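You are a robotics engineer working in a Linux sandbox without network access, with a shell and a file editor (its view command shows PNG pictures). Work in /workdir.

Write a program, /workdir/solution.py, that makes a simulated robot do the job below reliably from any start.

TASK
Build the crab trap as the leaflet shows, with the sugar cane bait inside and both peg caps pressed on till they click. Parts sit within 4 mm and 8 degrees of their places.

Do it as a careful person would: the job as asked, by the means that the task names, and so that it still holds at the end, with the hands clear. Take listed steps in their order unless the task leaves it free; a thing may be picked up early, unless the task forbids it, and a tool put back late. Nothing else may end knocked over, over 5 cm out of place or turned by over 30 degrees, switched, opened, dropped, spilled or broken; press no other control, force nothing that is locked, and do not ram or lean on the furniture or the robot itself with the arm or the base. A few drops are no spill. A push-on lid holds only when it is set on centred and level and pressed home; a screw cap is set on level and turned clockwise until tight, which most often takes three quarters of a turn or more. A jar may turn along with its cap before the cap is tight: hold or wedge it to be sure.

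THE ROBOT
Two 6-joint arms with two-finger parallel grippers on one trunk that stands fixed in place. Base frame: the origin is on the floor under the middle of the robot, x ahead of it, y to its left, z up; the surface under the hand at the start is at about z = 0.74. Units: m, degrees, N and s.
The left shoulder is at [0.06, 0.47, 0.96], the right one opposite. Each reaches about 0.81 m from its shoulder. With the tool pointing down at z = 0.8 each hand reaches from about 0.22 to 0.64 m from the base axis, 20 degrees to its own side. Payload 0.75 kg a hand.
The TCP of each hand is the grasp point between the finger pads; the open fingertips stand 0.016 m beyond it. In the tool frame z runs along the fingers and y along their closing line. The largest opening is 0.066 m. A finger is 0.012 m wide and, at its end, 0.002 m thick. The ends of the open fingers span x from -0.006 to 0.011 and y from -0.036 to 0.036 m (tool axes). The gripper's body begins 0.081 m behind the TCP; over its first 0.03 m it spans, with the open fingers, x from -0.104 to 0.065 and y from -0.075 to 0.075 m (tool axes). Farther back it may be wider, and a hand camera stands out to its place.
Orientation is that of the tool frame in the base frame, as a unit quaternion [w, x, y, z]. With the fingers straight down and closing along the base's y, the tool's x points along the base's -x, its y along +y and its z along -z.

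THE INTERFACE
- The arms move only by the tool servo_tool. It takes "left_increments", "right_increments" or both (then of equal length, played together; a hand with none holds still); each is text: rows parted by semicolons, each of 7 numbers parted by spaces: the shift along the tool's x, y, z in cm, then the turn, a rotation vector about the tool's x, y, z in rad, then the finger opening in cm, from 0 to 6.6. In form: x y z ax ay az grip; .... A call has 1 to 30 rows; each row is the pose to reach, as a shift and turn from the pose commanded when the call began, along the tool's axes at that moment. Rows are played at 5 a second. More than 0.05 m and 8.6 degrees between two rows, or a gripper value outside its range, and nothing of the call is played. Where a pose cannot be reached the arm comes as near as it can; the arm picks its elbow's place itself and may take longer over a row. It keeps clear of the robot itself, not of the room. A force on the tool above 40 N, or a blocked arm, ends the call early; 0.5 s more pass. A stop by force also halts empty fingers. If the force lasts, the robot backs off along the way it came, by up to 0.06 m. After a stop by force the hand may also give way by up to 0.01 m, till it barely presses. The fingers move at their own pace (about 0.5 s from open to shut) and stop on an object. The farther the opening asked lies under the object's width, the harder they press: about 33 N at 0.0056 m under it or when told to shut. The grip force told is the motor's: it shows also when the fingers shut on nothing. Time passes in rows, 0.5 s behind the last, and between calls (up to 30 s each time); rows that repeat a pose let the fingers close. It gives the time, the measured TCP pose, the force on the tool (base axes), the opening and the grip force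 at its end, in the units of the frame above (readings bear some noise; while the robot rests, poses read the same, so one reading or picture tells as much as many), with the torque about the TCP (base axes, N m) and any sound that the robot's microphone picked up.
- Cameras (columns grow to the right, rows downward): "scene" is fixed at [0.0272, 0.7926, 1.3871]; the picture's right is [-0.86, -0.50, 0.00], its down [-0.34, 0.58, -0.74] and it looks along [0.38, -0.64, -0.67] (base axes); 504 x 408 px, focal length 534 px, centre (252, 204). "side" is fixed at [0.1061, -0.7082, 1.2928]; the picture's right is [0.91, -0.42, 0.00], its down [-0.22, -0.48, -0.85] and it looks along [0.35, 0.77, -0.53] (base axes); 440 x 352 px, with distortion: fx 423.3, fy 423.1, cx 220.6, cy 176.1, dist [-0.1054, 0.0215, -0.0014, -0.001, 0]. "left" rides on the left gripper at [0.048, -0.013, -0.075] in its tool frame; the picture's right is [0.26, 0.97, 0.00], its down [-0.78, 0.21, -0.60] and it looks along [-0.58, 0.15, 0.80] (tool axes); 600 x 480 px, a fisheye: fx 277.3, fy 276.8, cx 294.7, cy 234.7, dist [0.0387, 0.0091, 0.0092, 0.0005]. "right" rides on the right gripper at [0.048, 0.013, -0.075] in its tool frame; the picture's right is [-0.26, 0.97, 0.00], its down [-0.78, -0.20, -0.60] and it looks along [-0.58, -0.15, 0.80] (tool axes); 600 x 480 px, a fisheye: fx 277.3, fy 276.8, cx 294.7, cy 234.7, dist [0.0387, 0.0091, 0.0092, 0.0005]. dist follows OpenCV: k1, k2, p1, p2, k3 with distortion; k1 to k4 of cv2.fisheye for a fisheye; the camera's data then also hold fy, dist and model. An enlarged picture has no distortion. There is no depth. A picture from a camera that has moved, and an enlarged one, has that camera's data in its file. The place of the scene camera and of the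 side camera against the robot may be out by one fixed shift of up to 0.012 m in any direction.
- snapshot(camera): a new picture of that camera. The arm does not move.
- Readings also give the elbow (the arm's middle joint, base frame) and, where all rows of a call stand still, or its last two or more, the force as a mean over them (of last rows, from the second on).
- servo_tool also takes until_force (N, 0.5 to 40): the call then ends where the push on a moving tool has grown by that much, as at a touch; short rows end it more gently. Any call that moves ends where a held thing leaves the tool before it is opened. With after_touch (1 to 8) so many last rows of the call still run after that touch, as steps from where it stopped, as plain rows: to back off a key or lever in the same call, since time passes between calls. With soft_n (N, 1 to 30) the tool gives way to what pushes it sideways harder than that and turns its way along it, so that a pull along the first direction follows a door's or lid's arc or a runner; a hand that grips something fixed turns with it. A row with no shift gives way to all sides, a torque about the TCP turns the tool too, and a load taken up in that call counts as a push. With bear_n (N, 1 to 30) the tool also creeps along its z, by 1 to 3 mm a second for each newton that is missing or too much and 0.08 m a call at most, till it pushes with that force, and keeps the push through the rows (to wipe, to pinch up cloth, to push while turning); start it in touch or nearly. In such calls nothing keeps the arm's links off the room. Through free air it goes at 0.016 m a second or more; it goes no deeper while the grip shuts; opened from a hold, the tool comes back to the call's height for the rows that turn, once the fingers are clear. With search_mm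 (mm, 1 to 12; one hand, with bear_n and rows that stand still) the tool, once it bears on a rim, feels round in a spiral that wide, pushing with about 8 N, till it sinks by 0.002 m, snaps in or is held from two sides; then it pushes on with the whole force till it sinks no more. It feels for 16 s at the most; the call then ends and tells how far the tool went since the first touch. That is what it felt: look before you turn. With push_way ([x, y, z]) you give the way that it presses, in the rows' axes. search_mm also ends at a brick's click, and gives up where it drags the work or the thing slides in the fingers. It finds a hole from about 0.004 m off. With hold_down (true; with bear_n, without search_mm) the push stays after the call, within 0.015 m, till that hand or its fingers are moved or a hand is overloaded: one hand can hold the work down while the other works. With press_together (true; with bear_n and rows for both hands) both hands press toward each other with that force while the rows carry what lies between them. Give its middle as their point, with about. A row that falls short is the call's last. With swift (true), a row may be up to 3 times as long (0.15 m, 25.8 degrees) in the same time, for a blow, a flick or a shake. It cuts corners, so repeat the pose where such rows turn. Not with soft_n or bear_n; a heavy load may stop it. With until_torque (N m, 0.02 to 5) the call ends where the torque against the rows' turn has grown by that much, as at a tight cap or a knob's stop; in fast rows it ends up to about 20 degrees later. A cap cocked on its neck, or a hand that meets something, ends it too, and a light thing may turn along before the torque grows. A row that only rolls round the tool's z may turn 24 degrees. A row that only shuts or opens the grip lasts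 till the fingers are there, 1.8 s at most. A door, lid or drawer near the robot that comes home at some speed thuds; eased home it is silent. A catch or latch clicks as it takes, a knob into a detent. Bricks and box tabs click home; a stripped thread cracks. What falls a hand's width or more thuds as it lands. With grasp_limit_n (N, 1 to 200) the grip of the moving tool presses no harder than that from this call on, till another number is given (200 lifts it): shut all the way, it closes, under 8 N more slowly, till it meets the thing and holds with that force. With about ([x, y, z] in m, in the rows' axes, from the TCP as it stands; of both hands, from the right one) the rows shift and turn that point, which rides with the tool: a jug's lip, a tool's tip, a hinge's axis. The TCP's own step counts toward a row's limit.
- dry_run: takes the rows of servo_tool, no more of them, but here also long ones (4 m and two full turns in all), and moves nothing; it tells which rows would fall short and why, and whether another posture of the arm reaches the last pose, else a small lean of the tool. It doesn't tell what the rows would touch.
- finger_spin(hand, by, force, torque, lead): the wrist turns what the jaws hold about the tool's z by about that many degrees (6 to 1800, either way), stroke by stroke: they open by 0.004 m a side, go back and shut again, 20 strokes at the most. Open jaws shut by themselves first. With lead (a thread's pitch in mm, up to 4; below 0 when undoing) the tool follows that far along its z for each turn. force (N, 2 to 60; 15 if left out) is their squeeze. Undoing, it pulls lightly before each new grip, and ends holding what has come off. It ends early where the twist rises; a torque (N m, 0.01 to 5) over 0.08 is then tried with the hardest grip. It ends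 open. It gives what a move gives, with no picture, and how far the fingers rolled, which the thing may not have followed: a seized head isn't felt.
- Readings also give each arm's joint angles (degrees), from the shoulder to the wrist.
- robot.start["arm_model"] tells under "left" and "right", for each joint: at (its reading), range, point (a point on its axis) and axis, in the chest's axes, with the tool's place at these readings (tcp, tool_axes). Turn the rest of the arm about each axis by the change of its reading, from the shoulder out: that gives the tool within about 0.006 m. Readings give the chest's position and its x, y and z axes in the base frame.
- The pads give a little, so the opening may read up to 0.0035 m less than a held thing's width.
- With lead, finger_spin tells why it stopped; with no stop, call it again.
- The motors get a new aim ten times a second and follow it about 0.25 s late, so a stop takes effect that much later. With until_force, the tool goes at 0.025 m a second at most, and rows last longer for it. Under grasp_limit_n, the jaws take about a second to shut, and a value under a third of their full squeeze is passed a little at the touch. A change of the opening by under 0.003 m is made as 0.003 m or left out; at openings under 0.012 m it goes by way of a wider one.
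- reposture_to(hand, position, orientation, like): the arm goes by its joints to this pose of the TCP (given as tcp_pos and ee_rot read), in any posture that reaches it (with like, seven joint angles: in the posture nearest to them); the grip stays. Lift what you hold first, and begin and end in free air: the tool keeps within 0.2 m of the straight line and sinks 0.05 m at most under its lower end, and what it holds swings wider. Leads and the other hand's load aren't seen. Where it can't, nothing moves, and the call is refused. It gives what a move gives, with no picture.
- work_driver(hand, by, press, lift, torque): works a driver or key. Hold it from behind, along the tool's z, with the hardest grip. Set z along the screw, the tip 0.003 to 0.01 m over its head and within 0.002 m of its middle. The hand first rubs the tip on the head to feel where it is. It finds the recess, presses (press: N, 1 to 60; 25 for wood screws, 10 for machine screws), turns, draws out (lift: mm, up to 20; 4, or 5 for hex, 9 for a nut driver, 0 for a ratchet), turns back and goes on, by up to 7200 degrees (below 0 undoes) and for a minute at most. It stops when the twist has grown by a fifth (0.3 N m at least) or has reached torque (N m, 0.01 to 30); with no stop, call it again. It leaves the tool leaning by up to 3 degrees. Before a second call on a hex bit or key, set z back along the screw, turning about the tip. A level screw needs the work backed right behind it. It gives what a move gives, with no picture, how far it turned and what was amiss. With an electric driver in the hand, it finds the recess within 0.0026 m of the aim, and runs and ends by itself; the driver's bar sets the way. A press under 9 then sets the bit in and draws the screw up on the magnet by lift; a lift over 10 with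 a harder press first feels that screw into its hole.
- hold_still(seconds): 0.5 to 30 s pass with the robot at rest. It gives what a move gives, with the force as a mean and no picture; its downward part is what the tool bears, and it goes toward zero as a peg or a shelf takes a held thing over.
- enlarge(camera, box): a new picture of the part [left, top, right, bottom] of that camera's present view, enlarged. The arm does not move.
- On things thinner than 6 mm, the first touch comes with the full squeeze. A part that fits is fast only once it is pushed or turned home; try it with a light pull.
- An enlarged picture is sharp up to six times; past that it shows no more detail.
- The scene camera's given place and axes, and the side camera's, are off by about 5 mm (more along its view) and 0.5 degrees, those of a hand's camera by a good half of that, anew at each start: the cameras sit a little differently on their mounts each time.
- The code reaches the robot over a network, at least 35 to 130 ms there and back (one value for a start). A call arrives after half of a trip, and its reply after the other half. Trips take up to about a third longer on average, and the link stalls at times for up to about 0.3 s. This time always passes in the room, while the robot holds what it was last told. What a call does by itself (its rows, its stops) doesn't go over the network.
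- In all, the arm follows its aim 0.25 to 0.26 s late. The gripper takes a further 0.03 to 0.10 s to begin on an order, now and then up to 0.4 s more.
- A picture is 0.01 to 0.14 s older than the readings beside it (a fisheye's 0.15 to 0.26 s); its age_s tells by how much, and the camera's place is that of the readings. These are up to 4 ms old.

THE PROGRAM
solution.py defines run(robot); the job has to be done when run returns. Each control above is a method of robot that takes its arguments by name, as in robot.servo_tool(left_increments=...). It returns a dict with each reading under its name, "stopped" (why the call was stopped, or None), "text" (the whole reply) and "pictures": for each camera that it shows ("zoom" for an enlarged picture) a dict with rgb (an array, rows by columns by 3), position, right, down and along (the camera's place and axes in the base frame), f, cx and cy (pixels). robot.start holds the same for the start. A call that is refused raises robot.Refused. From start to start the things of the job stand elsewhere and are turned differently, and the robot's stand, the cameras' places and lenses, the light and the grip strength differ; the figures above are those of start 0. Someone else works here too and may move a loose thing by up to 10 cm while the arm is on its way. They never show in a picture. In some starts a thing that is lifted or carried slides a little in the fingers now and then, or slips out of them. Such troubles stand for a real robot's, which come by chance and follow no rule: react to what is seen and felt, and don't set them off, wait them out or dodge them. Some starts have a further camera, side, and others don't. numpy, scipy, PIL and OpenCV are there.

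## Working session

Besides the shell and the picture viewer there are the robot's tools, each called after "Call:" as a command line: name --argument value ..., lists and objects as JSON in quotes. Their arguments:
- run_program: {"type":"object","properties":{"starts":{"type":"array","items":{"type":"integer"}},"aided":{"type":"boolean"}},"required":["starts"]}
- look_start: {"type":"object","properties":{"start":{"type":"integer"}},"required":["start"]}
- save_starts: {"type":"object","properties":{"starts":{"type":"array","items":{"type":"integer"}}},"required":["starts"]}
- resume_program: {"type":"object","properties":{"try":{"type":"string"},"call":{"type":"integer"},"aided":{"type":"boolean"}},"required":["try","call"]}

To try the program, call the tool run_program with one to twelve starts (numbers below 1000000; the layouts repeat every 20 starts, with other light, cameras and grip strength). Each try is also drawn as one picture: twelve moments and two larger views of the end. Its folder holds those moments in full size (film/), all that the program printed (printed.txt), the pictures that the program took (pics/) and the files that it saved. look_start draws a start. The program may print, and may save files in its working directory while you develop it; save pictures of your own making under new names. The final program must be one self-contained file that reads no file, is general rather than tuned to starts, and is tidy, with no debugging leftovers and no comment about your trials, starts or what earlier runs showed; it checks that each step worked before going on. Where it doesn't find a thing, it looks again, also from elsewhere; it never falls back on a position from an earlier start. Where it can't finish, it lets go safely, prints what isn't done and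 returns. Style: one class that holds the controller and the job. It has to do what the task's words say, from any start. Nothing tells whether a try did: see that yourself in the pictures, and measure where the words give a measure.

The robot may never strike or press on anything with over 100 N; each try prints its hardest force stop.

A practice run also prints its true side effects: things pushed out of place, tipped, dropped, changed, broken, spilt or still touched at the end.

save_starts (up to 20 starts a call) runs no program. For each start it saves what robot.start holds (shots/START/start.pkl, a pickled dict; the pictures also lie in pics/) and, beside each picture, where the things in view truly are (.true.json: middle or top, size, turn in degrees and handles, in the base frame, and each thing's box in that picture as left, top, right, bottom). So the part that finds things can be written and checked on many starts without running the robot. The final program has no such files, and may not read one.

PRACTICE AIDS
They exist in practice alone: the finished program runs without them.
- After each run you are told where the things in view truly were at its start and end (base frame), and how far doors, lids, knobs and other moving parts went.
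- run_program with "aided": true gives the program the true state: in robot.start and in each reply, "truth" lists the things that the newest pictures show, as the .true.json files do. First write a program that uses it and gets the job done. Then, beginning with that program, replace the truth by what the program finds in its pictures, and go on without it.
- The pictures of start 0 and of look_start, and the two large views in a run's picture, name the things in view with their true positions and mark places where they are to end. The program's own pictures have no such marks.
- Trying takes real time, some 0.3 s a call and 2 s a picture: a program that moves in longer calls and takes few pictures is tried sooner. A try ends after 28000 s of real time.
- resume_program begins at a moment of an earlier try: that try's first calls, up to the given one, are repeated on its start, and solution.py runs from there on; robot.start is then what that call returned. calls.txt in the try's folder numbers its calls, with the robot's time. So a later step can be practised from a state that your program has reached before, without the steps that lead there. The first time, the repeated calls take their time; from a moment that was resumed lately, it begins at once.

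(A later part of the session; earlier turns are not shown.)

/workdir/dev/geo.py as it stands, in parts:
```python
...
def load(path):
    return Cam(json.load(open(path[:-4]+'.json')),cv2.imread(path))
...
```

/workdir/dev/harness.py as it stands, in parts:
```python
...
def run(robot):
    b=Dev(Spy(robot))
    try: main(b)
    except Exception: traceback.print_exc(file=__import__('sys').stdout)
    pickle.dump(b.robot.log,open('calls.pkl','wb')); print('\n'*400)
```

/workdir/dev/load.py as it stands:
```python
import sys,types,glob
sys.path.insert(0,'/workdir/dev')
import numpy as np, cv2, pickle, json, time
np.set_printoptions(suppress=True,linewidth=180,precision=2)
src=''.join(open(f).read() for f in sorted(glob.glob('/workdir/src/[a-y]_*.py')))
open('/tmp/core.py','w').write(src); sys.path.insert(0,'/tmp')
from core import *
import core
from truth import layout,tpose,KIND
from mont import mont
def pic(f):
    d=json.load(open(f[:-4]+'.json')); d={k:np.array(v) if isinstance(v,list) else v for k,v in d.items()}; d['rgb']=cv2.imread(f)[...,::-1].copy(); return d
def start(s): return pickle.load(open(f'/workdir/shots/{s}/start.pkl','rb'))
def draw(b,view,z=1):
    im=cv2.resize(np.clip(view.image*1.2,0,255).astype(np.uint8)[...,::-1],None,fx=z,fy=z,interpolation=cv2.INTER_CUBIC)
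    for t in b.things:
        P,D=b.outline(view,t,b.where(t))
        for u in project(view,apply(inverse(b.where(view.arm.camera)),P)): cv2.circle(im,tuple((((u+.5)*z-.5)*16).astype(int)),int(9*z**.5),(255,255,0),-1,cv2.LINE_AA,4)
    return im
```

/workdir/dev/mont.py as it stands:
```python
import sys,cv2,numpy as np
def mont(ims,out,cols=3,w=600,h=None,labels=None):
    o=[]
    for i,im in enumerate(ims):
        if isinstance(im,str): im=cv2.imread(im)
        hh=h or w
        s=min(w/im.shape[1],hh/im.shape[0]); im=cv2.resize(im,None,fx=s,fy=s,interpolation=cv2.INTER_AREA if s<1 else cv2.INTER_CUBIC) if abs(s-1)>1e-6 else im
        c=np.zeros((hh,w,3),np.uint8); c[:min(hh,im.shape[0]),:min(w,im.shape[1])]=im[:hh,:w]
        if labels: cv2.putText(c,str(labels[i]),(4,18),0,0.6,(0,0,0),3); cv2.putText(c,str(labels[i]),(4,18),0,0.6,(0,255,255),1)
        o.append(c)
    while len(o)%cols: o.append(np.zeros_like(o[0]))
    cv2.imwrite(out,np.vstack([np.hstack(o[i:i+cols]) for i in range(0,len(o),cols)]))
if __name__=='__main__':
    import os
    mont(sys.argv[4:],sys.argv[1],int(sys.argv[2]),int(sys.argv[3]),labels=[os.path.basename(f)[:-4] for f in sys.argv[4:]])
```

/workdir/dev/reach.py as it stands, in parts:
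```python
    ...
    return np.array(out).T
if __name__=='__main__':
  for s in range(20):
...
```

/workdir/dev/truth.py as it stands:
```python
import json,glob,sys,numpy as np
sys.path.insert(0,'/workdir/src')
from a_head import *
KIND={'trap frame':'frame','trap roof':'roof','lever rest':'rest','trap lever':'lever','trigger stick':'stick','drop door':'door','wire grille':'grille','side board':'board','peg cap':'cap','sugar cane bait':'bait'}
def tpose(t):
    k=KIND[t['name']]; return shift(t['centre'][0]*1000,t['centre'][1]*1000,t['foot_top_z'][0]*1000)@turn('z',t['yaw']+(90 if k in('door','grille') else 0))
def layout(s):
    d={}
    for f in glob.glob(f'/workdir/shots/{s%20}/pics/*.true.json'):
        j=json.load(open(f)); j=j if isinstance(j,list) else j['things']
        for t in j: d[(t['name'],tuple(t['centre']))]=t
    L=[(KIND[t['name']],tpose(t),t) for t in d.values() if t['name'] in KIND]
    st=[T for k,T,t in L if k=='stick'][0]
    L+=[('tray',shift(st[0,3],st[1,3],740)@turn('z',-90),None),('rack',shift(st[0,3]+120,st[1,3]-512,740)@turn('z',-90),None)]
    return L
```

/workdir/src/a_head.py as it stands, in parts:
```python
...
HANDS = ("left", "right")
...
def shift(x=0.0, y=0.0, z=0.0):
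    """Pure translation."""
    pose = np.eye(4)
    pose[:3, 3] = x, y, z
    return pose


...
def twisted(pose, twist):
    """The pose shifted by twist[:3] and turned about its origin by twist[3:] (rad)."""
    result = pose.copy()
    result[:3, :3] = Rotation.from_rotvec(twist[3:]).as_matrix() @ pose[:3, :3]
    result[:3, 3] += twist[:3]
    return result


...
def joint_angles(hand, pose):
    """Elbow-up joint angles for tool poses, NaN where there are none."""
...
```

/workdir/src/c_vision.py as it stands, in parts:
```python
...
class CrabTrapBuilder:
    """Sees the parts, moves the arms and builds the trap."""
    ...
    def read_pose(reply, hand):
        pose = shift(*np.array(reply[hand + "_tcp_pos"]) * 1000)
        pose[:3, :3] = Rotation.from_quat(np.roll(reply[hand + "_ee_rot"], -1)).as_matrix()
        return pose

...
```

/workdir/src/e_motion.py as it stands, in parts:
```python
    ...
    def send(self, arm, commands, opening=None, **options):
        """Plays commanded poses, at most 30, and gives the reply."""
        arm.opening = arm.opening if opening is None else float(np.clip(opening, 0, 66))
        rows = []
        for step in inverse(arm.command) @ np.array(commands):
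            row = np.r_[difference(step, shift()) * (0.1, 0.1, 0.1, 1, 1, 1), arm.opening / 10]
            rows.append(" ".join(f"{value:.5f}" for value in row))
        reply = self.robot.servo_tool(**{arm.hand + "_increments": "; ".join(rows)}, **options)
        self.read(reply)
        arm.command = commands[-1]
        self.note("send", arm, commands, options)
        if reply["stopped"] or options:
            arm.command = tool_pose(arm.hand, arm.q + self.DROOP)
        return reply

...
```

View /workdir/start0/pics/000_scene.png

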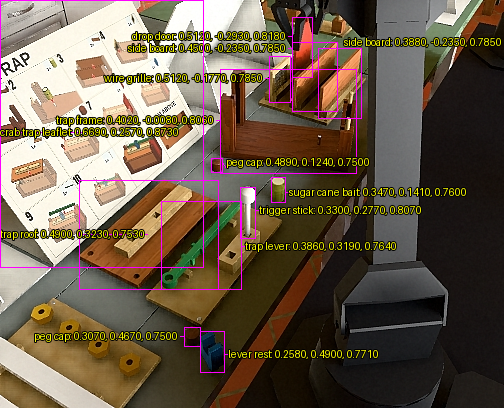

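```bash
cd /workdir && ls runs pics runs/010_start0 runs/010_start0/pics | head -120; cat runs/010_start0/printed.txt | head -120 | cut -c1-260
```

```text
pics:
all0.png
all1.png
leaf.png
m.png
m2.png

runs:
002_start0
003_start0
004_start0
005_start0
005_start1
005_start13
005_start3
005_start4
006_start0
006_start13
006_start4
007_start0
008_start0
009_start10
010_start0
010_start10

runs/010_start0:
calls.pkl
calls.txt
film
film.png
look_0000.jpg
look_0003.jpg
look_0008.jpg
look_0011.jpg
look_0013.jpg
look_0015.jpg
look_0026.jpg
look_0030.jpg
look_0033.jpg
look_0040.jpg
look_0043.jpg
look_0045.jpg
look_0047.jpg
look_0058.jpg
look_0062.jpg
pics
printed.txt
solution.py

runs/010_start0/pics:
000_left.json
000_left.png
000_right.json
000_right.png
000_scene.json
000_scene.png
000_side.json
000_side.png
004_left.json
004_left.png
009_left.json
009_left.png
013_left.json
013_left.png
016_left.json
016_left.png
018_left.json
018_left.png
031_left.json
031_left.png
036_left.json
036_left.png
040_right.json
040_right.png
048_right.json
048_right.png
052_right.json
052_right.png
055_right.json
055_right.png
057_right.json
057_right.png
070_right.json
070_right.png
075_right.json
075_right.png
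[0 0s] LOOK left fingers 224 0.78/1.00/1 frame 556 0.73/0.85/1 rack 337 0.75/0.63/2 tray 284 0.77/0.93/0 roof 193 0.72/0.83/0 board 75 0.73/1.00/0 board 83 0.75/1.00/0 lever 153 0.67/0.99/0 door 27 0.72/0.80/0 stick 50 0.64/0.81/0 grille 17 0.69/0.47/0 rest 68
[0 0s] LOOK right fingers 224 0.79/1.00/7 frame 289 0.68/0.72/6 rack 502 0.74/0.63/19 tray 76 0.72/0.80/2 roof 91 0.68/0.32/1 board 121 0.76/1.00/4 board 113 0.77/1.00/1 lever 32 0.71/0.92/0 door 102 0.77/0.96/1 grille 111 0.75/0.86/1 bait 30 0.77/0.57/1
[0 0s] WAY bait left 1.1068136003906228 [-0. -1.  0.  0. -1.  0.  0.  3.  0.  0. -1. 38.] [-64.   0.  15.]
[0 0s]   travel right try 0 margin 32.0 [60. 60.]
[1 4s]   send r 11  tcp [ 288.  -469.2 1080.5] lag [ 0.9  1.2 -1.8] w 66.1 g 0.2 F [4.8, 2.0, 2.8]  
[1 4s]   travel left try 0 margin 15.2 [60.   43.17]
[2 7s]   send l 10  tcp [349.6 141.6 833.4] lag [ 0.6 -2.3  4. ] w 50.2 g 0.1 F [1.8, -4.3, 0.9]  
[3 7s] LOOK left frame 485 0.73/0.99/3 tray 399 0.75/0.94/3 roof 135 0.74/0.50/10 lever 233 0.75/1.00/1 stick 52 0.76/0.83/0 bait 72 0.70/0.52/1 cap 20 0.82/0.97/1
[4 9s]   send l 7  tcp [350.8 139.9 780.4] lag [ 4.5 -1.6  6.4] w 44.1 g 0.1 F [1.0, -0.1, 2.3]  
[5 10s]   send l 1  tcp [350.8 139.7 779.9] lag [ 5.4 -1.8  6.3] w 44.1 g 0.2 F [1.6, -1.3, 2.1]  
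[6 11s]   send l 1  tcp [350.  139.7 779.6] lag [ 4.7 -1.9  6. ] w 44.1 g 0.1 F [3.2, -2.0, 2.0]  
[6 11s] err [-1.37  0.59 -1.56  0.32  0.02 -0.06]
[7 12s]   send l 2  tcp [349.8 139.8 779.5] lag [ 4.5 -1.8  5.9] w 44.1 g 0.1 F [2.7, -0.5, 1.5]  
[8 12s] LOOK left frame 257 0.74/0.94/2 tray 268 0.74/0.98/2 roof 78 0.50/0.45/1 lever 112 0.75/1.00/1 bait 89 0.74/0.60/1 cap 27 0.81/0.89/0
[9 14s]   send l 4  tcp [349.3 139.9 778.9] lag [ 4.2 -1.6  5.7] w 23.9 g 33.1 F [-0.6, 1.3, 3.6]  
[9 14s] err [-0.69  0.43 -0.93  0.2   0.11 -0.2 ]
[9 14s] in hand [ 0.71  0.27  0.91 -0.16  0.16  0.2 ]
[10 16s]   send l 8  tcp [347.9 141.2 825.7] lag [-3.1  4.3 -7.3] w 23.9 g 32.9 F [-0.6, 0.9, -5.2]  
[11 16s] LOOK left frame 263 0.67/0.97/2 rack 138 0.75/0.78/1 tray 408 0.77/0.98/3 roof 153 0.70/0.33/5 board 23 0.72/1.00/1 lever 216 0.75/1.00/1 stick 48 0.73/0.79/0 grille 26 0.63/0.34/0 bait 54 0.77/0.33/3 cap 20 0.82/0.96/0
[11 16s]    held true-est [-0.57 -0.11  1.38] tilt 0 yaw -105.0 est -104.6 [ 2.88 -0.02]
[11 16s] in hand [ 0.76  0.08  2.36  0.62  2.77 -0.1 ]
[11 16s]   travel left try 0 margin 1.9 [44.91 31.02]
[12 19s]   send l 9  tcp [342.1 -32.7 847.3] lag [ 1.9 -0.3  2.8] w 23.9 g 32.3 F [-6.2, 11.9, 0.6]  
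[13 19s] LOOK left frame 527 0.74/0.77/1 rack 169 0.71/0.94/5 tray 44 0.80/1.00/0 roof 160 0.76/0.59/5 board 28 0.72/0.41/0 lever 13 0.73/1.00/0 grille 28 0.79/0.19/0!! bait 55 0.72/0.33/0 cap 20 0.82/1.00/0
[13 19s]    held true-est [0.04 0.77 0.75] tilt 3 yaw -116.0 est -115.9 [ 0.28 -0.5 ]
[13 19s] in hand [ 0.84  0.06  2.53  0.67  2.92 -0.11] off [-1.25 -1.24 51.23  0.57  0.1   0.22]
[14 21s]   send l 7  tcp [342.6 -35.  837.3] lag [-0.7 -3.8  0.8] w 23.9 g 33.2 F [2.9, -6.3, 0.7]  
[15 21s] LOOK left frame 528 0.73/0.78/3 rack 154 0.71/0.92/4 tray 31 0.82/1.00/0 roof 140 0.78/0.62/2 board 26 0.71/0.40/0 grille 45 0.73/0.80/0 bait 55 0.73/0.40/0 cap 21 0.81/1.00/0
[15 21s]    held true-est [-0.2   1.12  1.41] tilt 3 yaw -116.0 est -116.0 [-0.31  0.51]
[15 21s] off [-0.7  -4.32 41.57 -0.58 -0.14  0.11]
[16 22s]   send l 1  tcp [342.8 -35.  836.9] lag [-2.  -3.9 -2.1] w 23.9 g 32.4 F [3.7, -6.8, 0.9]  
[16 22s] off [-0.25 -4.26 41.18 -0.58 -0.14  0.11]
[17 23s]   send l 1  tcp [342.5 -33.8 834.5] lag [-2.1 -2.7 -3. ] w 23.9 g 33.0 F [5.0, -10.0, 1.3]  
[17 23s] off [-0.13 -2.84 38.78 -0.32 -0.16  0.13]
[18 24s]   send l 1  tcp [342.6 -33.9 834.2] lag [-1.7 -2.8 -1.6] w 23.9 g 32.7 F [3.6, -4.4, 0.5]  
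[18 24s] off [-0.11 -3.04 38.38 -0.42 -0.1   0.13]
[19 24s]   send l 1  tcp [342.8 -33.9 832.2] lag [-0.6 -4.   3.8] w 23.9 g 32.8 F [2.6, -4.3, 1.8]  
[19 24s] off [ 0.09 -3.11 36.39 -0.42 -0.1   0.13]
[20 25s]   send l 1  tcp [343.  -34.1 831.3] lag [-0.6 -3.5  1.2] w 23.9 g 33.1 F [3.6, -7.6, 0.2]  
[20 25s] off [ 0.32 -3.51 35.57 -0.64 -0.24  0.13]
[21 26s]   send l 1  tcp [342.1 -32.4 827.1] lag [-0.4 -3.8  7.1] w 23.9 g 32.9 F [0.4, -2.9, 2.4]  
[21 26s] off [-0.1  -1.35 31.3  -0.26 -0.07  0.04]
[22 27s]   send l 1  tcp [342.  -32.3 826.7] lag [-0.4 -3.5  7.2] w 23.9 g 33.3 F [1.9, -2.4, 3.2]  
[22 27s] off [-0.16 -1.23 30.9  -0.26 -0.07  0.04]
[23 28s]   send l 1  tcp [342.1 -32.  824.9] lag [-0.2 -3.3  6.9] w 23.9 g 33.1 F [0.6, -1.7, 2.5]  
[23 28s] off [ 0.01 -0.87 29.11 -0.1  -0.04  0.04]
[24 32s]   send l 2 {'bear_n': 8, 'search_mm': 5, 'push_way': [np.float64(0.053159258548257246), np.float64(-0.010502661637961383), np.float64(0.9985308144114119)]} tcp [344.7 -31.8 795.7] lag [  2.3  -3.1 -22.3] w 23.9 g 33.0 F [-3.4, 6.5, 0.0] ['the left too
[24 32s] off [ 2.65 -1.69 -0.08 -0.32 -0.19  0.1 ]
time: 31.6
left_tcp_pos: [0.3451, -0.0325, 0.7945]
left_ee_rot: [0.036, 0.237, 0.971, 0.003]
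left_force: [-3.4, 6.5, 0.0]
left_mean force: [-0.09, -0.33, 5.41]
left_ft_torque: [-0.19, -0.07, 0.01]
left_width: 0.0239
left_grip_force: 33.0
left_joint angles: [61.6, 55.7, 0.0, 50.9, -3.4, 70.9, 35.1]
left_elbow: [0.194, 0.2232, 1.08]
right_tcp_pos: [0.2891, -0.4673, 1.0766]
right_ee_rot: [0.019, 0.04, 0.999, 0.027]
right_force: [1.5, 0.4, 0.7]
right_mean force: [2.07, 0.74, 0.57]
right_ft_torque: [0.02, 0.11, -0.06]
right_width: 0.0661
right_grip_force: 0.0
right_joint angles: [-2.0, -26.1, 0.0, 112.2, 3.0, 91.6, 2.8]
right_elbow: [-0.0179, -0.4671, 1.2559]
left joints allow a turn about the tool's z of: [210.0, -140.0]
the left tool went since the first touch: [0.0016, 0.0002, -0.0199]
chest position: [0.0001, 0.0003, 0.9601]
chest axes: [[1.0, 0.0, 0.0], [0.0, 1.0, 0.0], [0.0, 0.0, 1.0]]
stopped in row 2 (left hand): it sank and bears again, or is held from two sides; the commanded pose is now the measured one
[25 33s]   send l 2  tcp [344.9 -32.  795.8] lag [-0.3  0.7 -3.4] w 23.9 g 32.6 F [2.3, -3.8, 0.9]  
[25 33s] off [ 2.74 -2.01  0.02 -0.42 -0.13  0.1 ]
[26 33s] LOOK left frame 441 0.72/0.81/2 rack 42 0.73/0.99/0 roof 97 0.80/0.77/2 grille 46 0.76/0.78/0 bait 42 0.73/0.64/8 cap 11 0.82/1.00/0
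[26 33s]    held true-est [-0.01  0.21  1.46] tilt 2 yaw -116.0 est -115.1 [3.13 0.16]
[26 33s] off [ 1.19 -0.65 -0.45  0.89  2.99  0.94] in hand [ 2.94 -0.03  2.89  1.87  6.17 -0.98]
[27 34s]   send l 1  tcp [343.8 -32.3 795.7] lag [ 3.5  2.6 -7. ] w 23.9 g 33.3 F [7.6, -12.9, -0.1]  
[27 34s] off [ 2.11 -1.13 -0.6  -0.01  0.17  0.15]
[28 35s]   send l 3  tcp [342.5 -31.6 792.8] lag [ 2.2  3.2 -9.9] w 38.0 g 0.1 F [7.8, -13.0, -2.3]  
[29 38s]   send l 9  tcp [340.1 -28.2 870. ] lag [ -3.1   5.7 -15.8] w 38.0 g 0.1 F [-1.4, 1.5, -4.4]  
[30 38s] LOOK left frame 657 0.74/0.83/1 rack 183 0.73/1.00/0 tray 56 0.73/1.00/1 roof 179 0.74/0.58/3 lever 28 0.80/1.00/1 grille 83 0.69/0.76/1 bait 72 0.73/0.54/3 cap 19 0.82/0.99/0
[30 38s] off [ 1.45 -0.38  1.54 -0.04 -0.06 -0.  ]
[30 38s] WAY board right 1.5360646211392082 [ 1.   -0.   -0.09 47.71 -0.   -1.    0.    0.   -0.09  0.   -1.   66.23] [  0.  -47.2  15. ]
[30 38s]   travel left try 0 margin 9.3 [37.1 60. ]
[31 43s]   send l 20  tcp [ 288.2  472.2 1079.1] lag [ 1.9  1.6 -3.7] w 38.0 g 0.1 F [5.1, -1.1, 3.9]  
[31 43s]   travel right try 0 margin 2.4 [60.  37.4]
[32 47s]   send r 16  tcp [ 386.2 -282.5  866.2] lag [2.  0.6 0.9] w 33.8 g 0.0 F [-2.7, -1.4, 0.7]  
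[33 47s] LOOK right frame 454 0.76/0.94/5 rack 701 0.75/0.59/3 tray 111 0.73/0.98/2 roof 113 0.70/0.40/0 board 203 0.64/0.74/4 board 152 0.74/0.98/7 lever 60 0.72/0.85/0 door 102 0.79/0.89/7 stick 39 0.62/0.86/1 rest 24 0.58/0.83/0 bait 25 0.76/0.42/1
[34 49s]   send r 7  tcp [ 387.3 -282.2  814. ] lag [3.6 1.7 3.7] w 28.1 g 0.0 F [0.9, -0.3, 1.8]  
[35 50s]   send r 1  tcp [ 387.6 -281.6  815.5] lag [ 0.7  0.5 -4.5] w 28.1 g 0.0 F [7.9, 3.6, -2.7]  
[36 51s]   send r 1  tcp [ 386.7 -282.2  814. ] lag [3.8 2.6 3.6] w 28.1 g 0.2 F [0.1, 0.2, 2.3]  
[37 52s]   send r 1  tcp [ 385.1 -283.1  814.1] lag [-0.4  0.4 -2.1] w 28.1 g 0.0 F [1.0, 0.6, -1.2]  
[38 52s]   send r 1  tcp [ 385.4 -283.   814.1] lag [-2.9 -0.7 -3.5] w 28.1 g 0.1 F [-0.4, -0.3, -3.3]  
[38 52s] err [ 1.52 -0.77  0.09 -0.34 -0.42 -0.15]
[39 53s]   send r 2  tcp [ 385.6 -282.9  814.3] lag [-2.7 -0.6 -3.3] w 28.1 g 0.1 F [-1.2, -0.2, -2.9]  
[40 53s] LOOK right frame 243 0.75/0.96/4 rack 469 0.75/0.71/3 tray 94 0.73/0.96/1 roof 109 0.69/0.26/0!! board 190 0.48/0.57/4 board 123 0.63/0.79/1 lever 57 0.70/0.32/0 stick 16 0.57/0.75/0 bait 22 0.78/0.30/0
[41 55s]   send r 4  tcp [ 386.8 -282.8  814.5] lag [-1.7 -0.3 -3.1] w 7.2 g 32.5 F [2.3, 0.4, -0.1]  
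[41 55s] err [ 0.05 -0.88 -0.25 -0.29 -0.07 -0.16]
[41 55s] in hand [ 1.27 -0.22  0.38  0.09  0.29  0.14]
[42 58s]   send r 8  tcp [ 387.3 -282.3  860.4] lag [-2.5 -0.3 -7.6] w 7.2 g 33.0 F [1.2, 0.9, -5.4]  
[43 58s] LOOK right frame 134 0.78/1.00/0 rack 435 0.74/0.93/2 roof 107 0.70/0.36/1 board 168 0.66/0.63/19 board 107 0.74/1.00/12 door 132 0.77/0.85/5
[43 58s]    held true-est [0.73 2.14 5.92] tilt 0 yaw -90.0 est -89.6 [ 2.44 -2.4 ]
[43 58s] in hand [ 0.82  1.82  6.56 -2.17 -2.04 -0.58]
[43 58s]   travel right try 3 margin 0.1 [18.14 25.01]
[44 62s]   send r 19  tcp [376.3 -66.9 969.6] lag [ 3.4 -1.4  3.2] w 6.8 g 33.5 F [-0.3, -2.0, 1.5]  
[45 62s] LOOK right frame 173 0.69/0.82/1 rack 704 0.72/0.87/2 tray 108 0.73/0.88/1 roof 209 0.68/0.34/1 board 157 0.66/1.00/5 board 144 0.70/0.96/2 lever 63 0.75/1.00/0 door 141 0.73/0.53/2 grille 92 0.71/0.36/0 bait 45 0.74/0.32/0 cap 14 0.82/0.98/0
[45 62s]    held true-est [1.01 0.85 4.26] tilt 4 yaw -162.0 est -161.2 [-0.2   0.88]
[45 62s] in hand [ 1.17  1.3   5.68 -1.67 -2.17 -0.62] off [  2.74  -2.5  141.21  -0.89   0.09  -0.16]
[46 65s]   send r 6  tcp [375.1 -67.2 952.6] lag [  2.1  -0.2 -10.1] w 6.8 g 33.2 F [8.6, 11.2, 0.2]  
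[47 65s] LOOK right frame 168 0.67/0.85/1 rack 736 0.73/0.88/1 tray 101 0.77/0.88/0 roof 195 0.64/0.32/0 board 157 0.62/1.00/11 board 155 0.69/0.94/1 lever 55 0.70/1.00/0 door 131 0.74/0.52/1 grille 70 0.72/0.40/1 bait 47 0.72/0.36/0
[47 65s]    held true-est [1.13 1.63 3.49] tilt 4 yaw -162.0 est -160.9 [-0.14  0.67]
[47 65s] off [ -0.14  -1.13 123.98  -0.67   0.08   0.13]
[48 66s]   send r 1  tcp [373.7 -65.7 952.5] lag [ -2.4   2.8 -10.1] w 6.8 g 32.9 F [5.7, 6.9, -0.2]  
[48 66s] off [ -1.32   1.51 123.7   -0.16   0.32   0.27]
[49 67s]   send r 1  tcp [374.  -65.7 951.2] lag [ -2.6   3.2 -10.4] w 6.8 g 33.2 F [7.5, 10.2, 0.1]  
[49 67s] off [ -0.86   1.47 122.49  -0.07   0.19   0.17]
[50 67s]   send r 1  tcp [375.  -65.8 951.3] lag [-1.7  3.2 -9.2] w 6.8 g 33.1 F [5.8, 8.3, -0.5]  
[50 67s] off [  0.25   1.24 122.78   0.14   0.03   0.06]
[51 68s]   send r 1  tcp [375.5 -66.2 951.5] lag [-0.9  2.8 -8.1] w 6.8 g 33.2 F [4.6, 7.4, -0.2]  
```

View /workdir/pics/leaf.png

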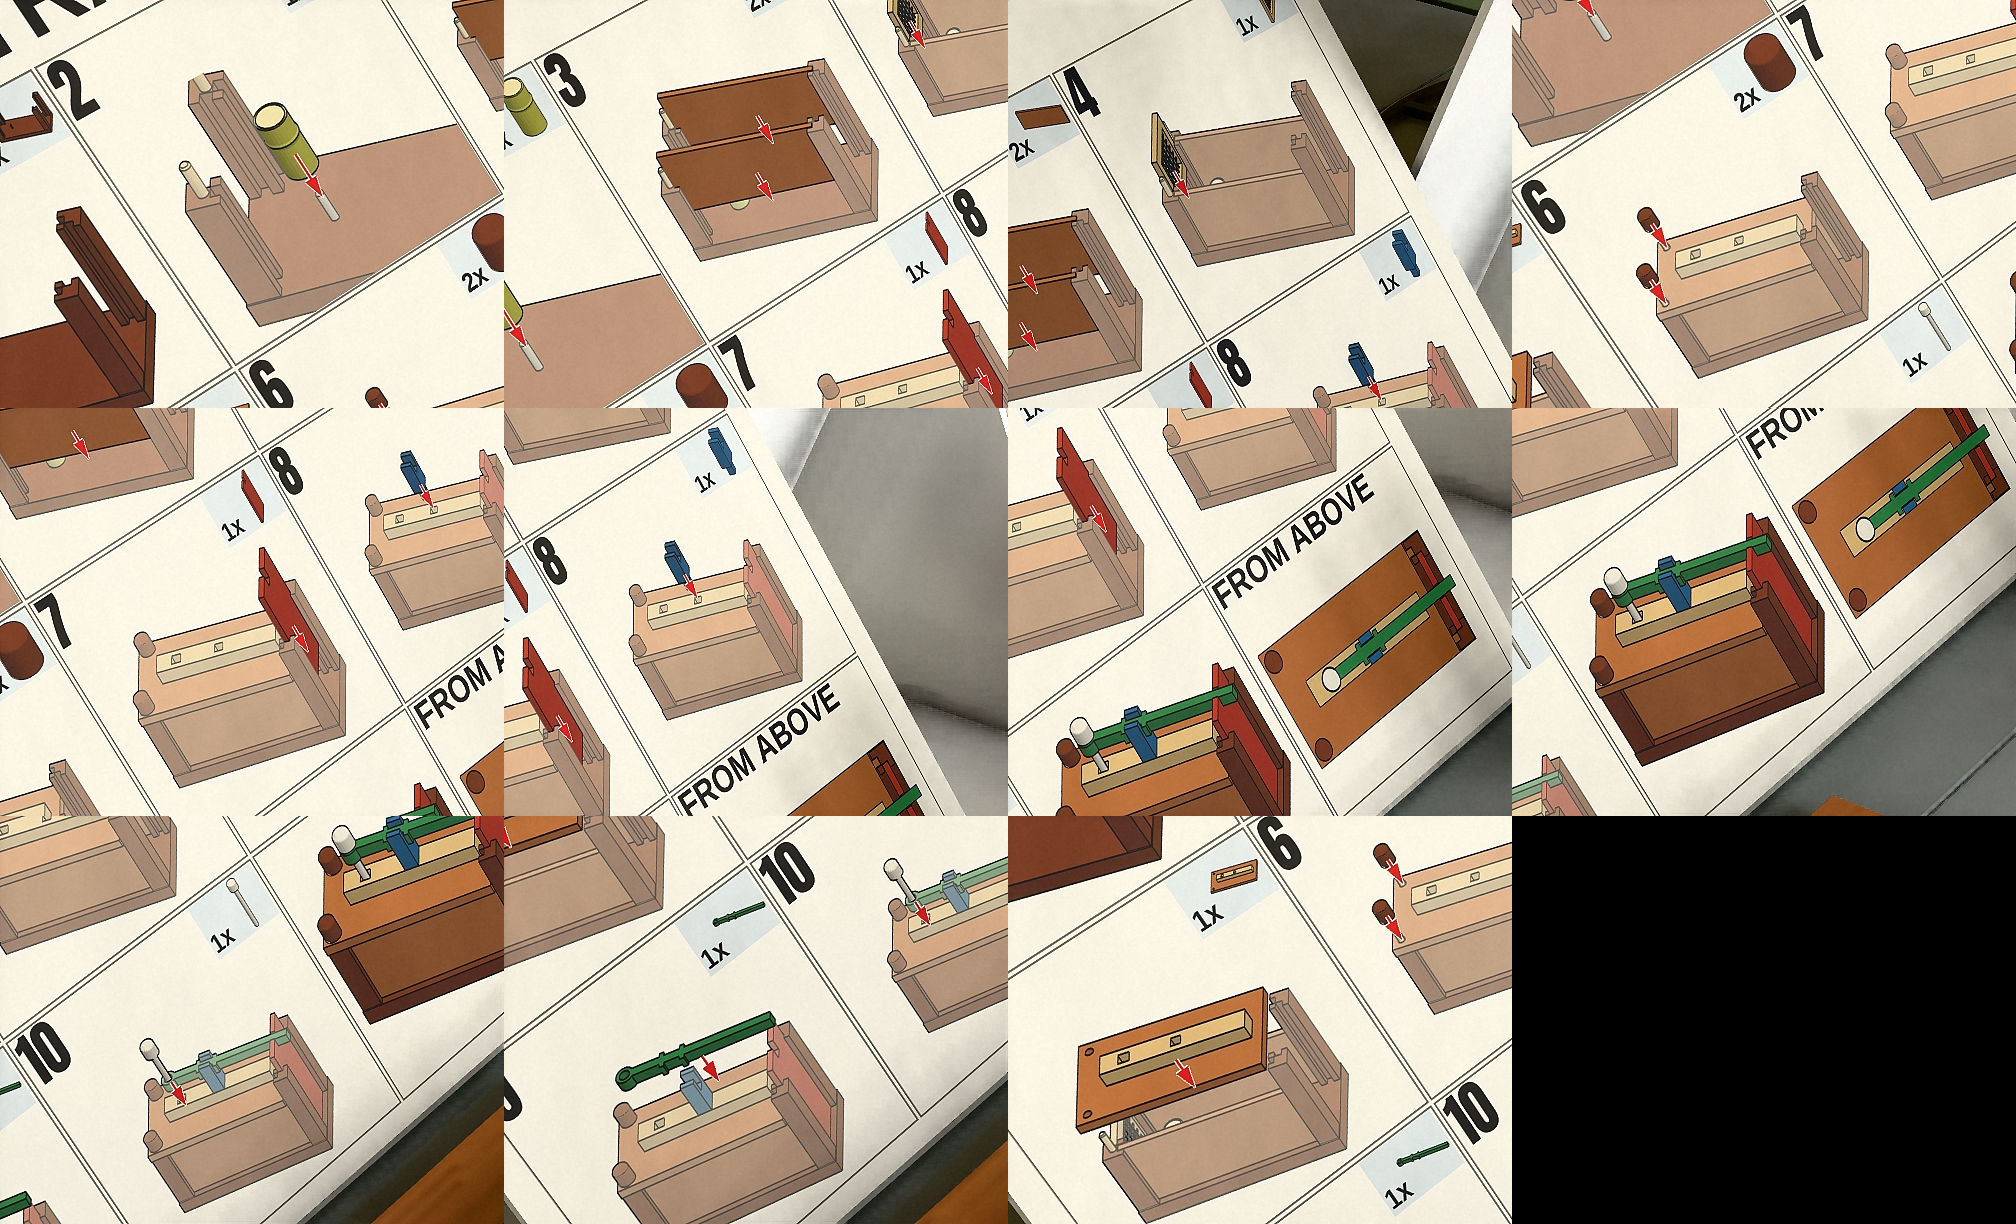

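View /workdir/runs/010_start0/look_0047.jpg

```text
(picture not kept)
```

```bash
cd /workdir && sed -n 120,200p runs/010_start0/printed.txt | cut -c1-300 | grep -v '^$'; python3 - <<'E'
import json
j=json.load(open('/workdir/shots/0/pics/000_left.true.json'))
j=j if isinstance(j,list) else j['things']
for t in j: print(t)
E
```

```text
[51 68s]   send r 1  tcp [375.5 -66.2 951.5] lag [-0.9  2.8 -8.1] w 6.8 g 33.2 F [4.6, 7.4, -0.2]  
[51 68s] off [  0.71   0.52 122.97   0.    -0.06   0.06]
[52 69s]   send r 1  tcp [375.3 -66.5 949.8] lag [-0.6  1.8 -8.7] w 6.8 g 33.6 F [7.3, 9.1, 0.1]  
[52 69s] off [  0.4    0.17 121.27  -0.11  -0.04   0.06]
[53 70s]   send r 1  tcp [375.2 -66.  949.7] lag [-0.3  2.  -7.7] w 6.8 g 32.9 F [5.8, 7.9, 0.2]  
[53 70s] off [  0.37   1.01 121.18   0.14   0.03   0.07]
[54 71s]   send r 1  tcp [375.1 -65.8 948.7] lag [-0.8  2.5 -7.4] w 6.8 g 32.6 F [5.1, 7.9, 1.0]  
[54 71s] off [  0.49   1.21 120.26   0.11  -0.09   0.08]
[55 71s]   send r 1  tcp [375.2 -65.8 948.3] lag [-0.9  2.7 -6. ] w 6.8 g 32.6 F [5.7, 6.5, 0.6]  
[55 71s] off [  0.61   1.34 119.86   0.23  -0.11   0.09]
[56 84s]   send r 2 {'bear_n': 8, 'search_mm': 5, 'push_way': [np.float64(0.04406814888667535), np.float64(0.019711950696465017), np.float64(0.9988340388940706)]} tcp [377.6 -62.2 877.4] lag [  1.6   5.8 -76.5] w 7.2 g 33.0 F [-0.2, -1.1, 3.5]  
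[56 84s] off [ 5.15  4.65 49.67  0.78 -1.02  0.09]
time: 84.0
left_tcp_pos: [0.2872, 0.475, 1.0771]
left_ee_rot: [0.003, 0.009, 1.0, -0.004]
left_force: [0.7, -0.5, 0.5]
left_mean force: [1.51, -0.39, 0.31]
left_ft_torque: [0.03, -0.01, 0.07]
left_width: 0.038
left_grip_force: 0.0
left_joint angles: [-1.7, -25.1, 0.0, 111.3, 0.5, 93.4, -2.7]
left_elbow: [-0.0131, 0.4681, 1.257]
right_tcp_pos: [0.3762, -0.0592, 0.878]
right_ee_rot: [0.03, -0.112, 0.993, 0.02]
right_force: [-0.2, -1.1, 3.5]
right_mean force: [-0.61, 0.39, 4.09]
right_ft_torque: [0.03, -0.09, -0.07]
right_width: 0.0072
right_grip_force: 33.0
right_joint angles: [52.8, 34.8, 0.0, 73.7, -1.0, 67.5, 40.2]
right_elbow: [0.1927, -0.2952, 1.173]
right joints allow a turn about the tool's z of: [130.0, -210.0]
chest position: [0.0001, 0.0003, 0.9601]
chest axes: [[1.0, 0.0, 0.0], [0.0, 1.0, 0.0], [0.0, 0.0, 1.0]]
[57 85s]   send r 2  tcp [377.6 -62.3 877.2] lag [-0.3 -0.5 -3.4] w 7.2 g 32.9 F [-1.2, -1.3, 3.7]  
[57 85s] off [ 5.12  4.55 49.47  0.78 -1.02  0.09]
[58 85s] LOOK right frame 102 0.26/1.00/6!! rack 780 0.72/1.00/5 tray 63 0.75/0.96/0 roof 130 0.66/0.37/0 board 165 0.32/0.87/3!! board 110 0.71/0.94/1 lever 29 0.73/1.00/1 door 79 0.67/0.31/1 grille 24 0.62/0.67/0 bait 64 0.14/0.18/0!!
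[58 85s]    held true-est [ 4.12  2.26 26.91] tilt 23 yaw -162.0 est -161.0 [-0.52 -1.04]
[58 85s] off [ 5.16  4.01 49.56  0.81 -0.84  0.06] in hand [ 1.34  1.08  5.14 -1.4  -2.56 -0.76]
[59 88s]   send r 8  tcp [383.8 -64.3 844.1] lag [10.3  4.4 23.9] w 7.2 g 32.8 F [-1.8, -4.3, 26.7]  
[59 88s] off [11.64  0.21 17.15  0.61 -1.96 -0.27]
[60 89s]   send r 3  tcp [379.7 -66.7 825.1] lag [6.2 2.  4.9] w 22.0 g 0.1 F [0.0, -0.2, 8.0]  
[61 91s]   send r 9  tcp [377.5 -68.5 895.5] lag [ -3.   -3.5 -21.4] w 22.0 g 0.1 F [0.9, 1.2, -3.6]  
[62 91s] LOOK right frame 304 0.46/0.93/9 rack 780 0.72/0.96/21 tray 61 0.73/0.86/1 roof 13 0.43/1.00/0 board 218 0.58/0.54/15 board 116 0.72/0.95/1 lever 29 0.77/1.00/0 door 68 0.71/0.47/0 bait 62 0.22/0.16/0!!
[62 91s] off [ 1.08 -1.72  2.44 -2.5   1.22 -1.54]
{'name': 'trap frame', 'centre': [0.402, -0.008, 0.806], 'size': [0.25, 0.12, 0.132], 'yaw': 19.0, 'tilt': 0, 'foot_top_z': [0.74, 0.872], 'box': [93, 17, 271, 267]}
{'name': 'sugar cane bait', 'centre': [0.347, 0.141, 0.76], 'size': [0.026, 0.026, 0.04], 'yaw': -105.0, 'tilt': 0, 'foot_top_z': [0.74, 0.78], 'box': [321, 107, 345, 132]}
{'name': 'side board', 'centre': [0.388, -0.235, 0.785], 'size': [0.213, 0.008, 0.075], 'yaw': -90.0, 'tilt': 0, 'foot_top_z': [0.748, 0.823], 'box': [-28, 55, 140, 152]}
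{'name': 'side board', 'centre': [0.45, -0.235, 0.785], 'size': [0.213, 0.008, 0.075], 'yaw': -90.0, 'tilt': 0, 'foot_top_z': [0.748, 0.823], 'box': [-15, 107, 135, 186]}
{'name': 'wire grille', 'centre': [0.512, -0.177, 0.785], 'size': [0.008, 0.083, 0.075], 'yaw': 0.0, 'tilt': 0, 'foot_top_z': [0.748, 0.823], 'box': [54, 175, 112, 200]}
{'name': 'trap roof', 'centre': [0.49, 0.323, 0.753], 'size': [0.223, 0.12, 0.026], 'yaw': -90.0, 'tilt': 0, 'foot_top_z': [0.74, 0.766], 'box': [331, 184, 469, 260]}
{'name': 'drop door', 'centre': [0.512, -0.293, 0.818], 'size': [0.008, 0.083, 0.14], 'yaw': 0.0, 'tilt': 0, 'foot_top_z': [0.748, 0.888], 'box': [-17, 161, 68, 206]}
{'name': 'lever rest', 'centre': [0.258, 0.49, 0.771], 'size': [0.018, 0.028, 0.063], 'yaw': 63.0, 'tilt': 0, 'foot_top_z': [0.74, 0.803], 'box': [531, 136, 569, 170]}
{'name': 'trap lever', 'centre': [0.386, 0.319, 0.764], 'size': [0.209, 0.023, 0.012], 'yaw': -90.0, 'tilt': 0, 'foot_top_z': [0.758, 0.77], 'box': [372, 159, 486, 209]}
{'name': 'trigger stick', 'centre': [0.33, 0.277, 0.807], 'size': [0.022, 0.022, 0.119], 'yaw': -90.0, 'tilt': 0, 'foot_top_z': [0.748, 0.867], 'box': [427, 138, 477, 179]}
{'name': 'peg cap', 'centre': [0.489, 0.124, 0.75], 'size': [0.021, 0.021, 0.02], 'yaw': 21.0, 'tilt': 0, 'foot_top_z': [0.74, 0.76], 'box': [282, 198, 297, 215]}
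{'name': 'peg cap', 'centre': [0.307, 0.467, 0.75], 'size': [0.021, 0.021, 0.02], 'yaw': -88.0, 'tilt': 0, 'foot_top_z': [0.74, 0.76], 'box': [507, 158, 525, 175]}
{'name': 'crab trap leaflet', 'centre': [0.669, 0.257, 0.873], 'size': [0.42, 0.193, 0.265], 'yaw': -90.0, 'tilt': 0, 'foot_top_z': [0.74, 1.005], 'box': [179, 238, 450, 439]}
```

```bash
cd /workdir && cat > dev/jl.py <<'E'
import sys; sys.path.insert(0,'/workdir/dev')
from load import *
from scipy.spatial.transform import Rotation as R
def replay(run):
    L=pickle.load(open(f'/workdir/runs/{run}/calls.pkl','rb')); s=int(run.split('start')[1])
    st=start(s) if s<20 else None
    cmd={h:CrabTrapBuilder.read_pose(st,h) for h in HANDS}; last={h:joint_angles(h,cmd[h]) for h in HANDS}
    for n,(name,kw,out) in enumerate(L):
        if name!='servo_tool': continue
        for h in HANDS:
            if h+'_increments' in kw:
                rows=np.array([[float(x) for x in r.split()] for r in kw[h+'_increments'].split(';')])
                c=cmd[h]@twisted(shift(),np.r_[rows[-1,:3]*10,rows[-1,3:6]]); rd=CrabTrapBuilder.read_pose(out,h)
                q=joint_angles(h,rd); qc=joint_angles(h,c)
                yield n+1,h,len(rows),q,q-last[h],qc-q,out
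                last[h]=q; cmd[h]=c if not(out['stopped'] or len(kw)>1) else rd
if __name__=='__main__':
    for n,h,k,q,dq,lag,out in replay(sys.argv[1]):
        if int(sys.argv[2])<=n<=int(sys.argv[3]): print(n,h[0],k,'dq',dq.round(2),'lag',lag.round(2),out[h+'_force'],out[h+'_ft_torque'])
E
python3 dev/jl.py 010_start0 2 23; python3 dev/jl.py 010_start0 32 55;  python3 dev/jl.py 010_start10 2 23
```

```text
2 l 10 dq [  4.84   1.1   39.02   0.85 -41.48  20.44] lag [-0.01  0.27  0.45  0.38 -0.38  0.09] [1.8, -4.3, 0.9] [0.11, 0.05, 0.09]
4 l 7 dq [-0.08  6.18  1.2  -0.05 -7.77 -0.03] lag [-0.43  0.56  0.54  0.36 -0.38 -0.61] [1.0, -0.1, 2.3] [0.08, 0.05, -0.13]
5 l 1 dq [ 0.03  0.04  0.06 -0.11 -0.17  0.11] lag [-0.56  0.53  0.57  0.53 -0.22 -0.79] [1.6, -1.3, 2.1] [0.08, 0.03, -0.08]
6 l 1 dq [-0.12  0.    0.08  0.12  0.   -0.2 ] lag [-0.44  0.53  0.5   0.42 -0.18 -0.59] [3.2, -2.0, 2.0] [0.03, 0.01, -0.12]
7 l 2 dq [-0.01 -0.02  0.06  0.   -0.04 -0.01] lag [-0.43  0.54  0.44  0.42 -0.14 -0.58] [2.7, -0.5, 1.5] [0.08, 0.0, -0.14]
9 l 4 dq [-0.09 -0.03  0.11  0.22 -0.09 -0.35] lag [-0.35  0.57  0.33  0.2  -0.05 -0.23] [-0.6, 1.3, 3.6] [-0.01, -0.12, 0.0]
10 l 8 dq [ 0.01 -5.64 -0.87 -0.08  6.68  0.03] lag [-0.12 -0.61 -0.61  0.17  0.02  0.17] [-0.6, 0.9, -5.2] [-0.07, -0.05, -0.01]
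12 l 9 dq [-12.71  25.34 -51.51   2.33  24.89  -1.82] lag [-0.17 -0.58  1.68  0.06 -1.43  0.02] [-6.2, 11.9, 0.6] [-0.05, 0.01, -0.07]
14 l 7 dq [ 0.02 -0.13  2.15  0.02 -3.23 -0.02] lag [ 0.24 -0.72  1.54  0.04 -0.7   0.41] [2.9, -6.3, 0.7] [0.06, 0.08, 0.02]
16 l 1 dq [ 0.04  0.03  0.02 -0.   -0.05  0.04] lag [ 0.38 -1.13  1.79 -0.08 -0.93  0.51] [3.7, -6.8, 0.9] [-0.07, -0.05, 0.1]
17 l 1 dq [ 0.01  0.04  0.38  0.07 -0.18 -0.03] lag [ 0.37 -1.06  1.48 -0.18 -0.89  0.53] [5.0, -10.0, 1.3] [0.08, 0.04, 0.12]
18 l 1 dq [ 0.03 -0.02  0.12 -0.08 -0.19  0.04] lag [ 0.34 -0.9   1.42 -0.17 -0.83  0.48] [3.6, -4.4, 0.5] [0.09, 0.04, 0.1]
19 l 1 dq [ 0.02  0.15  0.09  0.   -0.25  0.  ] lag [ 0.3  -0.34  1.4  -0.15 -0.72  0.47] [2.6, -4.3, 1.8] [0.08, 0.04, 0.09]
20 l 1 dq [-0.02 -0.11  0.39  0.11 -0.51 -0.07] lag [ 0.3  -0.45  1.08 -0.24 -0.35  0.54] [3.6, -7.6, 0.2] [0.07, 0.04, 0.06]
21 l 1 dq [ 0.04  0.12  0.6  -0.11 -0.32  0.15] lag [ 0.28  0.43  0.55 -0.18 -0.16  0.39] [0.4, -2.9, 2.4] [0.07, 0.02, 0.04]
22 l 1 dq [-0.   -0.01  0.1   0.   -0.09 -0.01] lag [ 0.25  0.46  0.51 -0.15 -0.19  0.37] [1.9, -2.4, 3.2] [0.12, 0.02, 0.06]
23 l 1 dq [ 0.03  0.22 -0.08 -0.01  0.02  0.03] lag [ 0.22  0.35  0.66 -0.12 -0.36  0.34] [0.6, -1.7, 2.5] [0.08, 0.04, 0.05]
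32 r 16 dq [ 28.09  38.11   1.89   5.2  -41.01 -65.46] lag [ 0.31 -0.1   0.29 -0.62  0.01  0.2 ] [-2.7, -1.4, 0.7] [0.02, -0.05, -0.03]
34 r 7 dq [ 0.29  6.24  2.75  0.86 -9.4  -1.39] lag [ 0.32  0.19  0.6  -0.8  -0.33  0.65] [0.9, -0.3, 1.8] [-0.03, 0.1, 0.0]
35 r 1 dq [ 0.12 -0.32  0.15 -0.17 -0.25  0.24] lag [ 0.26 -0.98  0.44 -0.81 -0.05  0.9 ] [7.9, 3.6, -2.7] [-0.07, 0.1, 0.05]
36 r 1 dq [-0.05  0.17  0.1   0.09 -0.01 -0.13] lag [ 0.2   0.32  0.31 -0.89  0.35  1.02] [0.1, 0.2, 2.3] [0.04, -0.08, 0.03]
37 r 1 dq [ 0.01 -0.03  0.03 -0.1   0.48  0.02] lag [ 0.2  -0.43  0.14 -0.8  -0.13  1.01] [1.0, 0.6, -1.2] [0.05, -0.07, 0.01]
38 r 1 dq [-0.02 -0.02  0.02  0.07 -0.11  0.01] lag [ 0.22 -0.51 -0.07 -0.87 -0.42  1.  ] [-0.4, -0.3, -3.3] [-0.03, -0.01, 0.12]
39 r 2 dq [-0.02 -0.04  0.03  0.06 -0.09 -0.07] lag [ 0.24 -0.46 -0.1  -0.93 -0.33  1.07] [-1.2, -0.2, -2.9] [-0.02, 0.03, 0.16]
41 r 4 dq [ 0.06 -0.02 -0.02 -0.21 -0.27  0.2 ] lag [ 0.18 -0.45 -0.08 -0.72 -0.06  0.87] [2.3, 0.4, -0.1] [-0.11, 0.07, 0.14]
42 r 8 dq [-0.02 -5.56 -2.55 -0.78  8.24  1.55] lag [ 0.1  -1.2   0.05 -0.59 -0.26  0.41] [1.2, 0.9, -5.4] [-0.06, -0.02, 0.03]
44 r 19 dq [ 25.95  18.56 -52.45  -9.98  35.21 101.53] lag [ 0.42  0.02  0.58 -0.06 -0.35  0.34] [-0.3, -2.0, 1.5] [-0.04, 0.09, 0.07]
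46 r 6 dq [-0.01  0.05  3.22  0.56 -3.2   0.03] lag [ 0.11 -1.68  0.93  0.24 -0.74  0.09] [8.6, 11.2, 0.2] [-0.14, 0.07, 0.04]
48 r 1 dq [ 0.    0.   -0.01  0.57 -0.09 -0.18] lag [-0.45 -1.45  0.56  0.09 -0.41 -0.07] [5.7, 6.9, -0.2] [-0.09, 0.1, 0.0]
49 r 1 dq [-0.02 -0.05  0.34 -0.01 -0.45  0.1 ] lag [-0.42 -1.37  0.37 -0.07 -0.13  0.29] [7.5, 10.2, 0.1] [-0.12, 0.1, 0.04]
50 r 1 dq [-0.13 -0.08  0.1   0.08 -0.27 -0.02] lag [-0.3  -1.27  0.41 -0.2  -0.03  0.26] [5.8, 8.3, -0.5] [-0.14, 0.09, 0.03]
51 r 1 dq [-0.01 -0.   -0.01 -0.16  0.02  0.01] lag [-0.22 -1.24  0.57 -0.12 -0.17  0.25] [4.6, 7.4, -0.2] [-0.03, 0.08, 0.06]
52 r 1 dq [ 0.03  0.03  0.28 -0.08 -0.22  0.05] lag [-0.21 -1.24  0.45  0.08 -0.18  0.21] [7.3, 9.1, 0.1] [0.0, 0.12, 0.05]
53 r 1 dq [-0.05  0.01 -0.01  0.25 -0.08 -0.09] lag [-0.17 -1.22  0.61  0.01 -0.27  0.25] [5.8, 7.9, 0.2] [-0.15, 0.04, 0.05]
54 r 1 dq [ 0.06 -0.01  0.22 -0.09 -0.28  0.07] lag [-0.16 -1.15  0.54 -0.2  -0.16  0.3 ] [5.1, 7.9, 1.0] [-0.14, 0.04, 0.07]
55 r 1 dq [-0.04 -0.04  0.15  0.08 -0.19 -0.05] lag [-0.17 -0.99  0.53 -0.25 -0.14  0.32] [5.7, 6.5, 0.6] [-0.13, 0.07, 0.04]
2 l 12 dq [ 15.26   6.37  30.55   6.36 -50.61  25.76] lag [ 0.23  0.71  0.12  0.35 -0.15  0.51] [0.5, -1.4, 2.4] [0.04, 0.1, 0.12]
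4 l 7 dq [-0.04  5.23  1.69  0.21 -6.36 -1.15] lag [-0.25  0.42  0.08  1.06 -0.29 -0.88] [-3.3, 3.3, 2.5] [0.05, 0.08, -0.01]
5 l 1 dq [-0.07 -0.01  0.01  0.33 -0.07 -0.25] lag [-0.35  0.24 -0.52  0.74 -0.19 -0.62] [-6.8, 8.3, 1.1] [-0.06, -0.05, -0.04]
6 l 2 dq [-0.02 -0.01 -0.    0.    0.01 -0.02] lag [-0.33  0.25 -0.52  0.74 -0.21 -0.61] [-5.7, 7.7, 1.5] [-0.1, -0.05, -0.07]
8 l 4 dq [-0.13  0.11 -0.26  0.34  0.25 -0.41] lag [-0.2   0.14 -0.26  0.4  -0.46 -0.2 ] [-6.1, 8.0, 1.8] [-0.07, -0.01, -0.07]
9 l 8 dq [ 0.03 -4.   -1.17 -0.87  5.76  1.26] lag [ 0.02 -1.49 -0.12  0.32 -0.6   0.28] [0.0, -0.7, -6.1] [-0.08, -0.07, 0.06]
11 l 19 dq [-11.25   4.71 -13.34 -26.03  12.77 109.43] lag [-0.37  0.48 -0.49 -0.05 -0.12  0.38] [-8.0, 12.8, 1.0] [0.0, -0.08, 0.08]
13 l 6 dq [-0.    0.79  1.79 -0.71 -3.1   0.96] lag [ 0.34  0.32  0.16 -0.49  0.04  0.72] [1.7, -4.0, 2.0] [0.09, 0.04, 0.02]
15 l 1 dq [ 0.13 -0.04 -0.02 -0.21  0.39  0.28] lag [ 0.38  0.48 -0.57 -0.43  0.01  0.57] [-7.3, 12.0, 0.9] [0.01, -0.04, 0.04]
16 l 1 dq [ 0.04  0.6  -1.    0.04  0.41 -0.01] lag [ 0.33  0.01  0.49 -0.48 -0.92  0.62] [-7.3, 12.7, 1.3] [0.01, -0.07, 0.11]
17 l 1 dq [ 0.11  0.04  0.14 -0.24 -0.43  0.4 ] lag [ 0.19 -1.45  1.1  -0.26 -0.6   0.26] [7.2, -12.9, -1.4] [-0.01, -0.06, 0.06]
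18 l 1 dq [-0.05 -0.1   0.29  0.12 -0.11 -0.03] lag [ 0.01 -1.28  0.85 -0.39 -0.62  0.24] [4.3, -7.9, -3.0] [0.0, 0.0, -0.04]
19 l 1 dq [ 0.01  0.11 -0.02  0.   -0.1  -0.06] lag [ 0.   -1.29  0.93 -0.41 -0.64  0.38] [7.9, -12.2, -2.3] [0.08, 0.02, -0.07]
20 l 1 dq [ 0.02 -0.15  0.72 -0.09 -0.55  0.08] lag [-0.02 -1.09  0.26 -0.34 -0.21  0.4 ] [5.9, -10.9, -3.0] [0.02, -0.04, 0.02]
21 l 1 dq [-0.01  0.08  0.01 -0.34 -0.49  0.21] lag [-0.05  0.1  -0.03 -0.01  0.16  0.23] [-0.2, -1.0, 1.1] [0.07, 0.0, 0.03]
22 l 1 dq [ 0.    0.03  0.02  0.18  0.27 -0.1 ] lag [-0.06  0.35 -0.02  0.09  0.18  0.16] [-1.0, 1.2, 1.7] [0.04, 0.12, 0.08]
23 l 2 dq [ 0.27 -0.74  7.92 -2.69 -9.54  5.29] lag [-0.33  1.09 -7.94  2.79  9.72 -5.13] [3.7, -11.2, 8.6] [-0.13, -0.21, 0.14]
```

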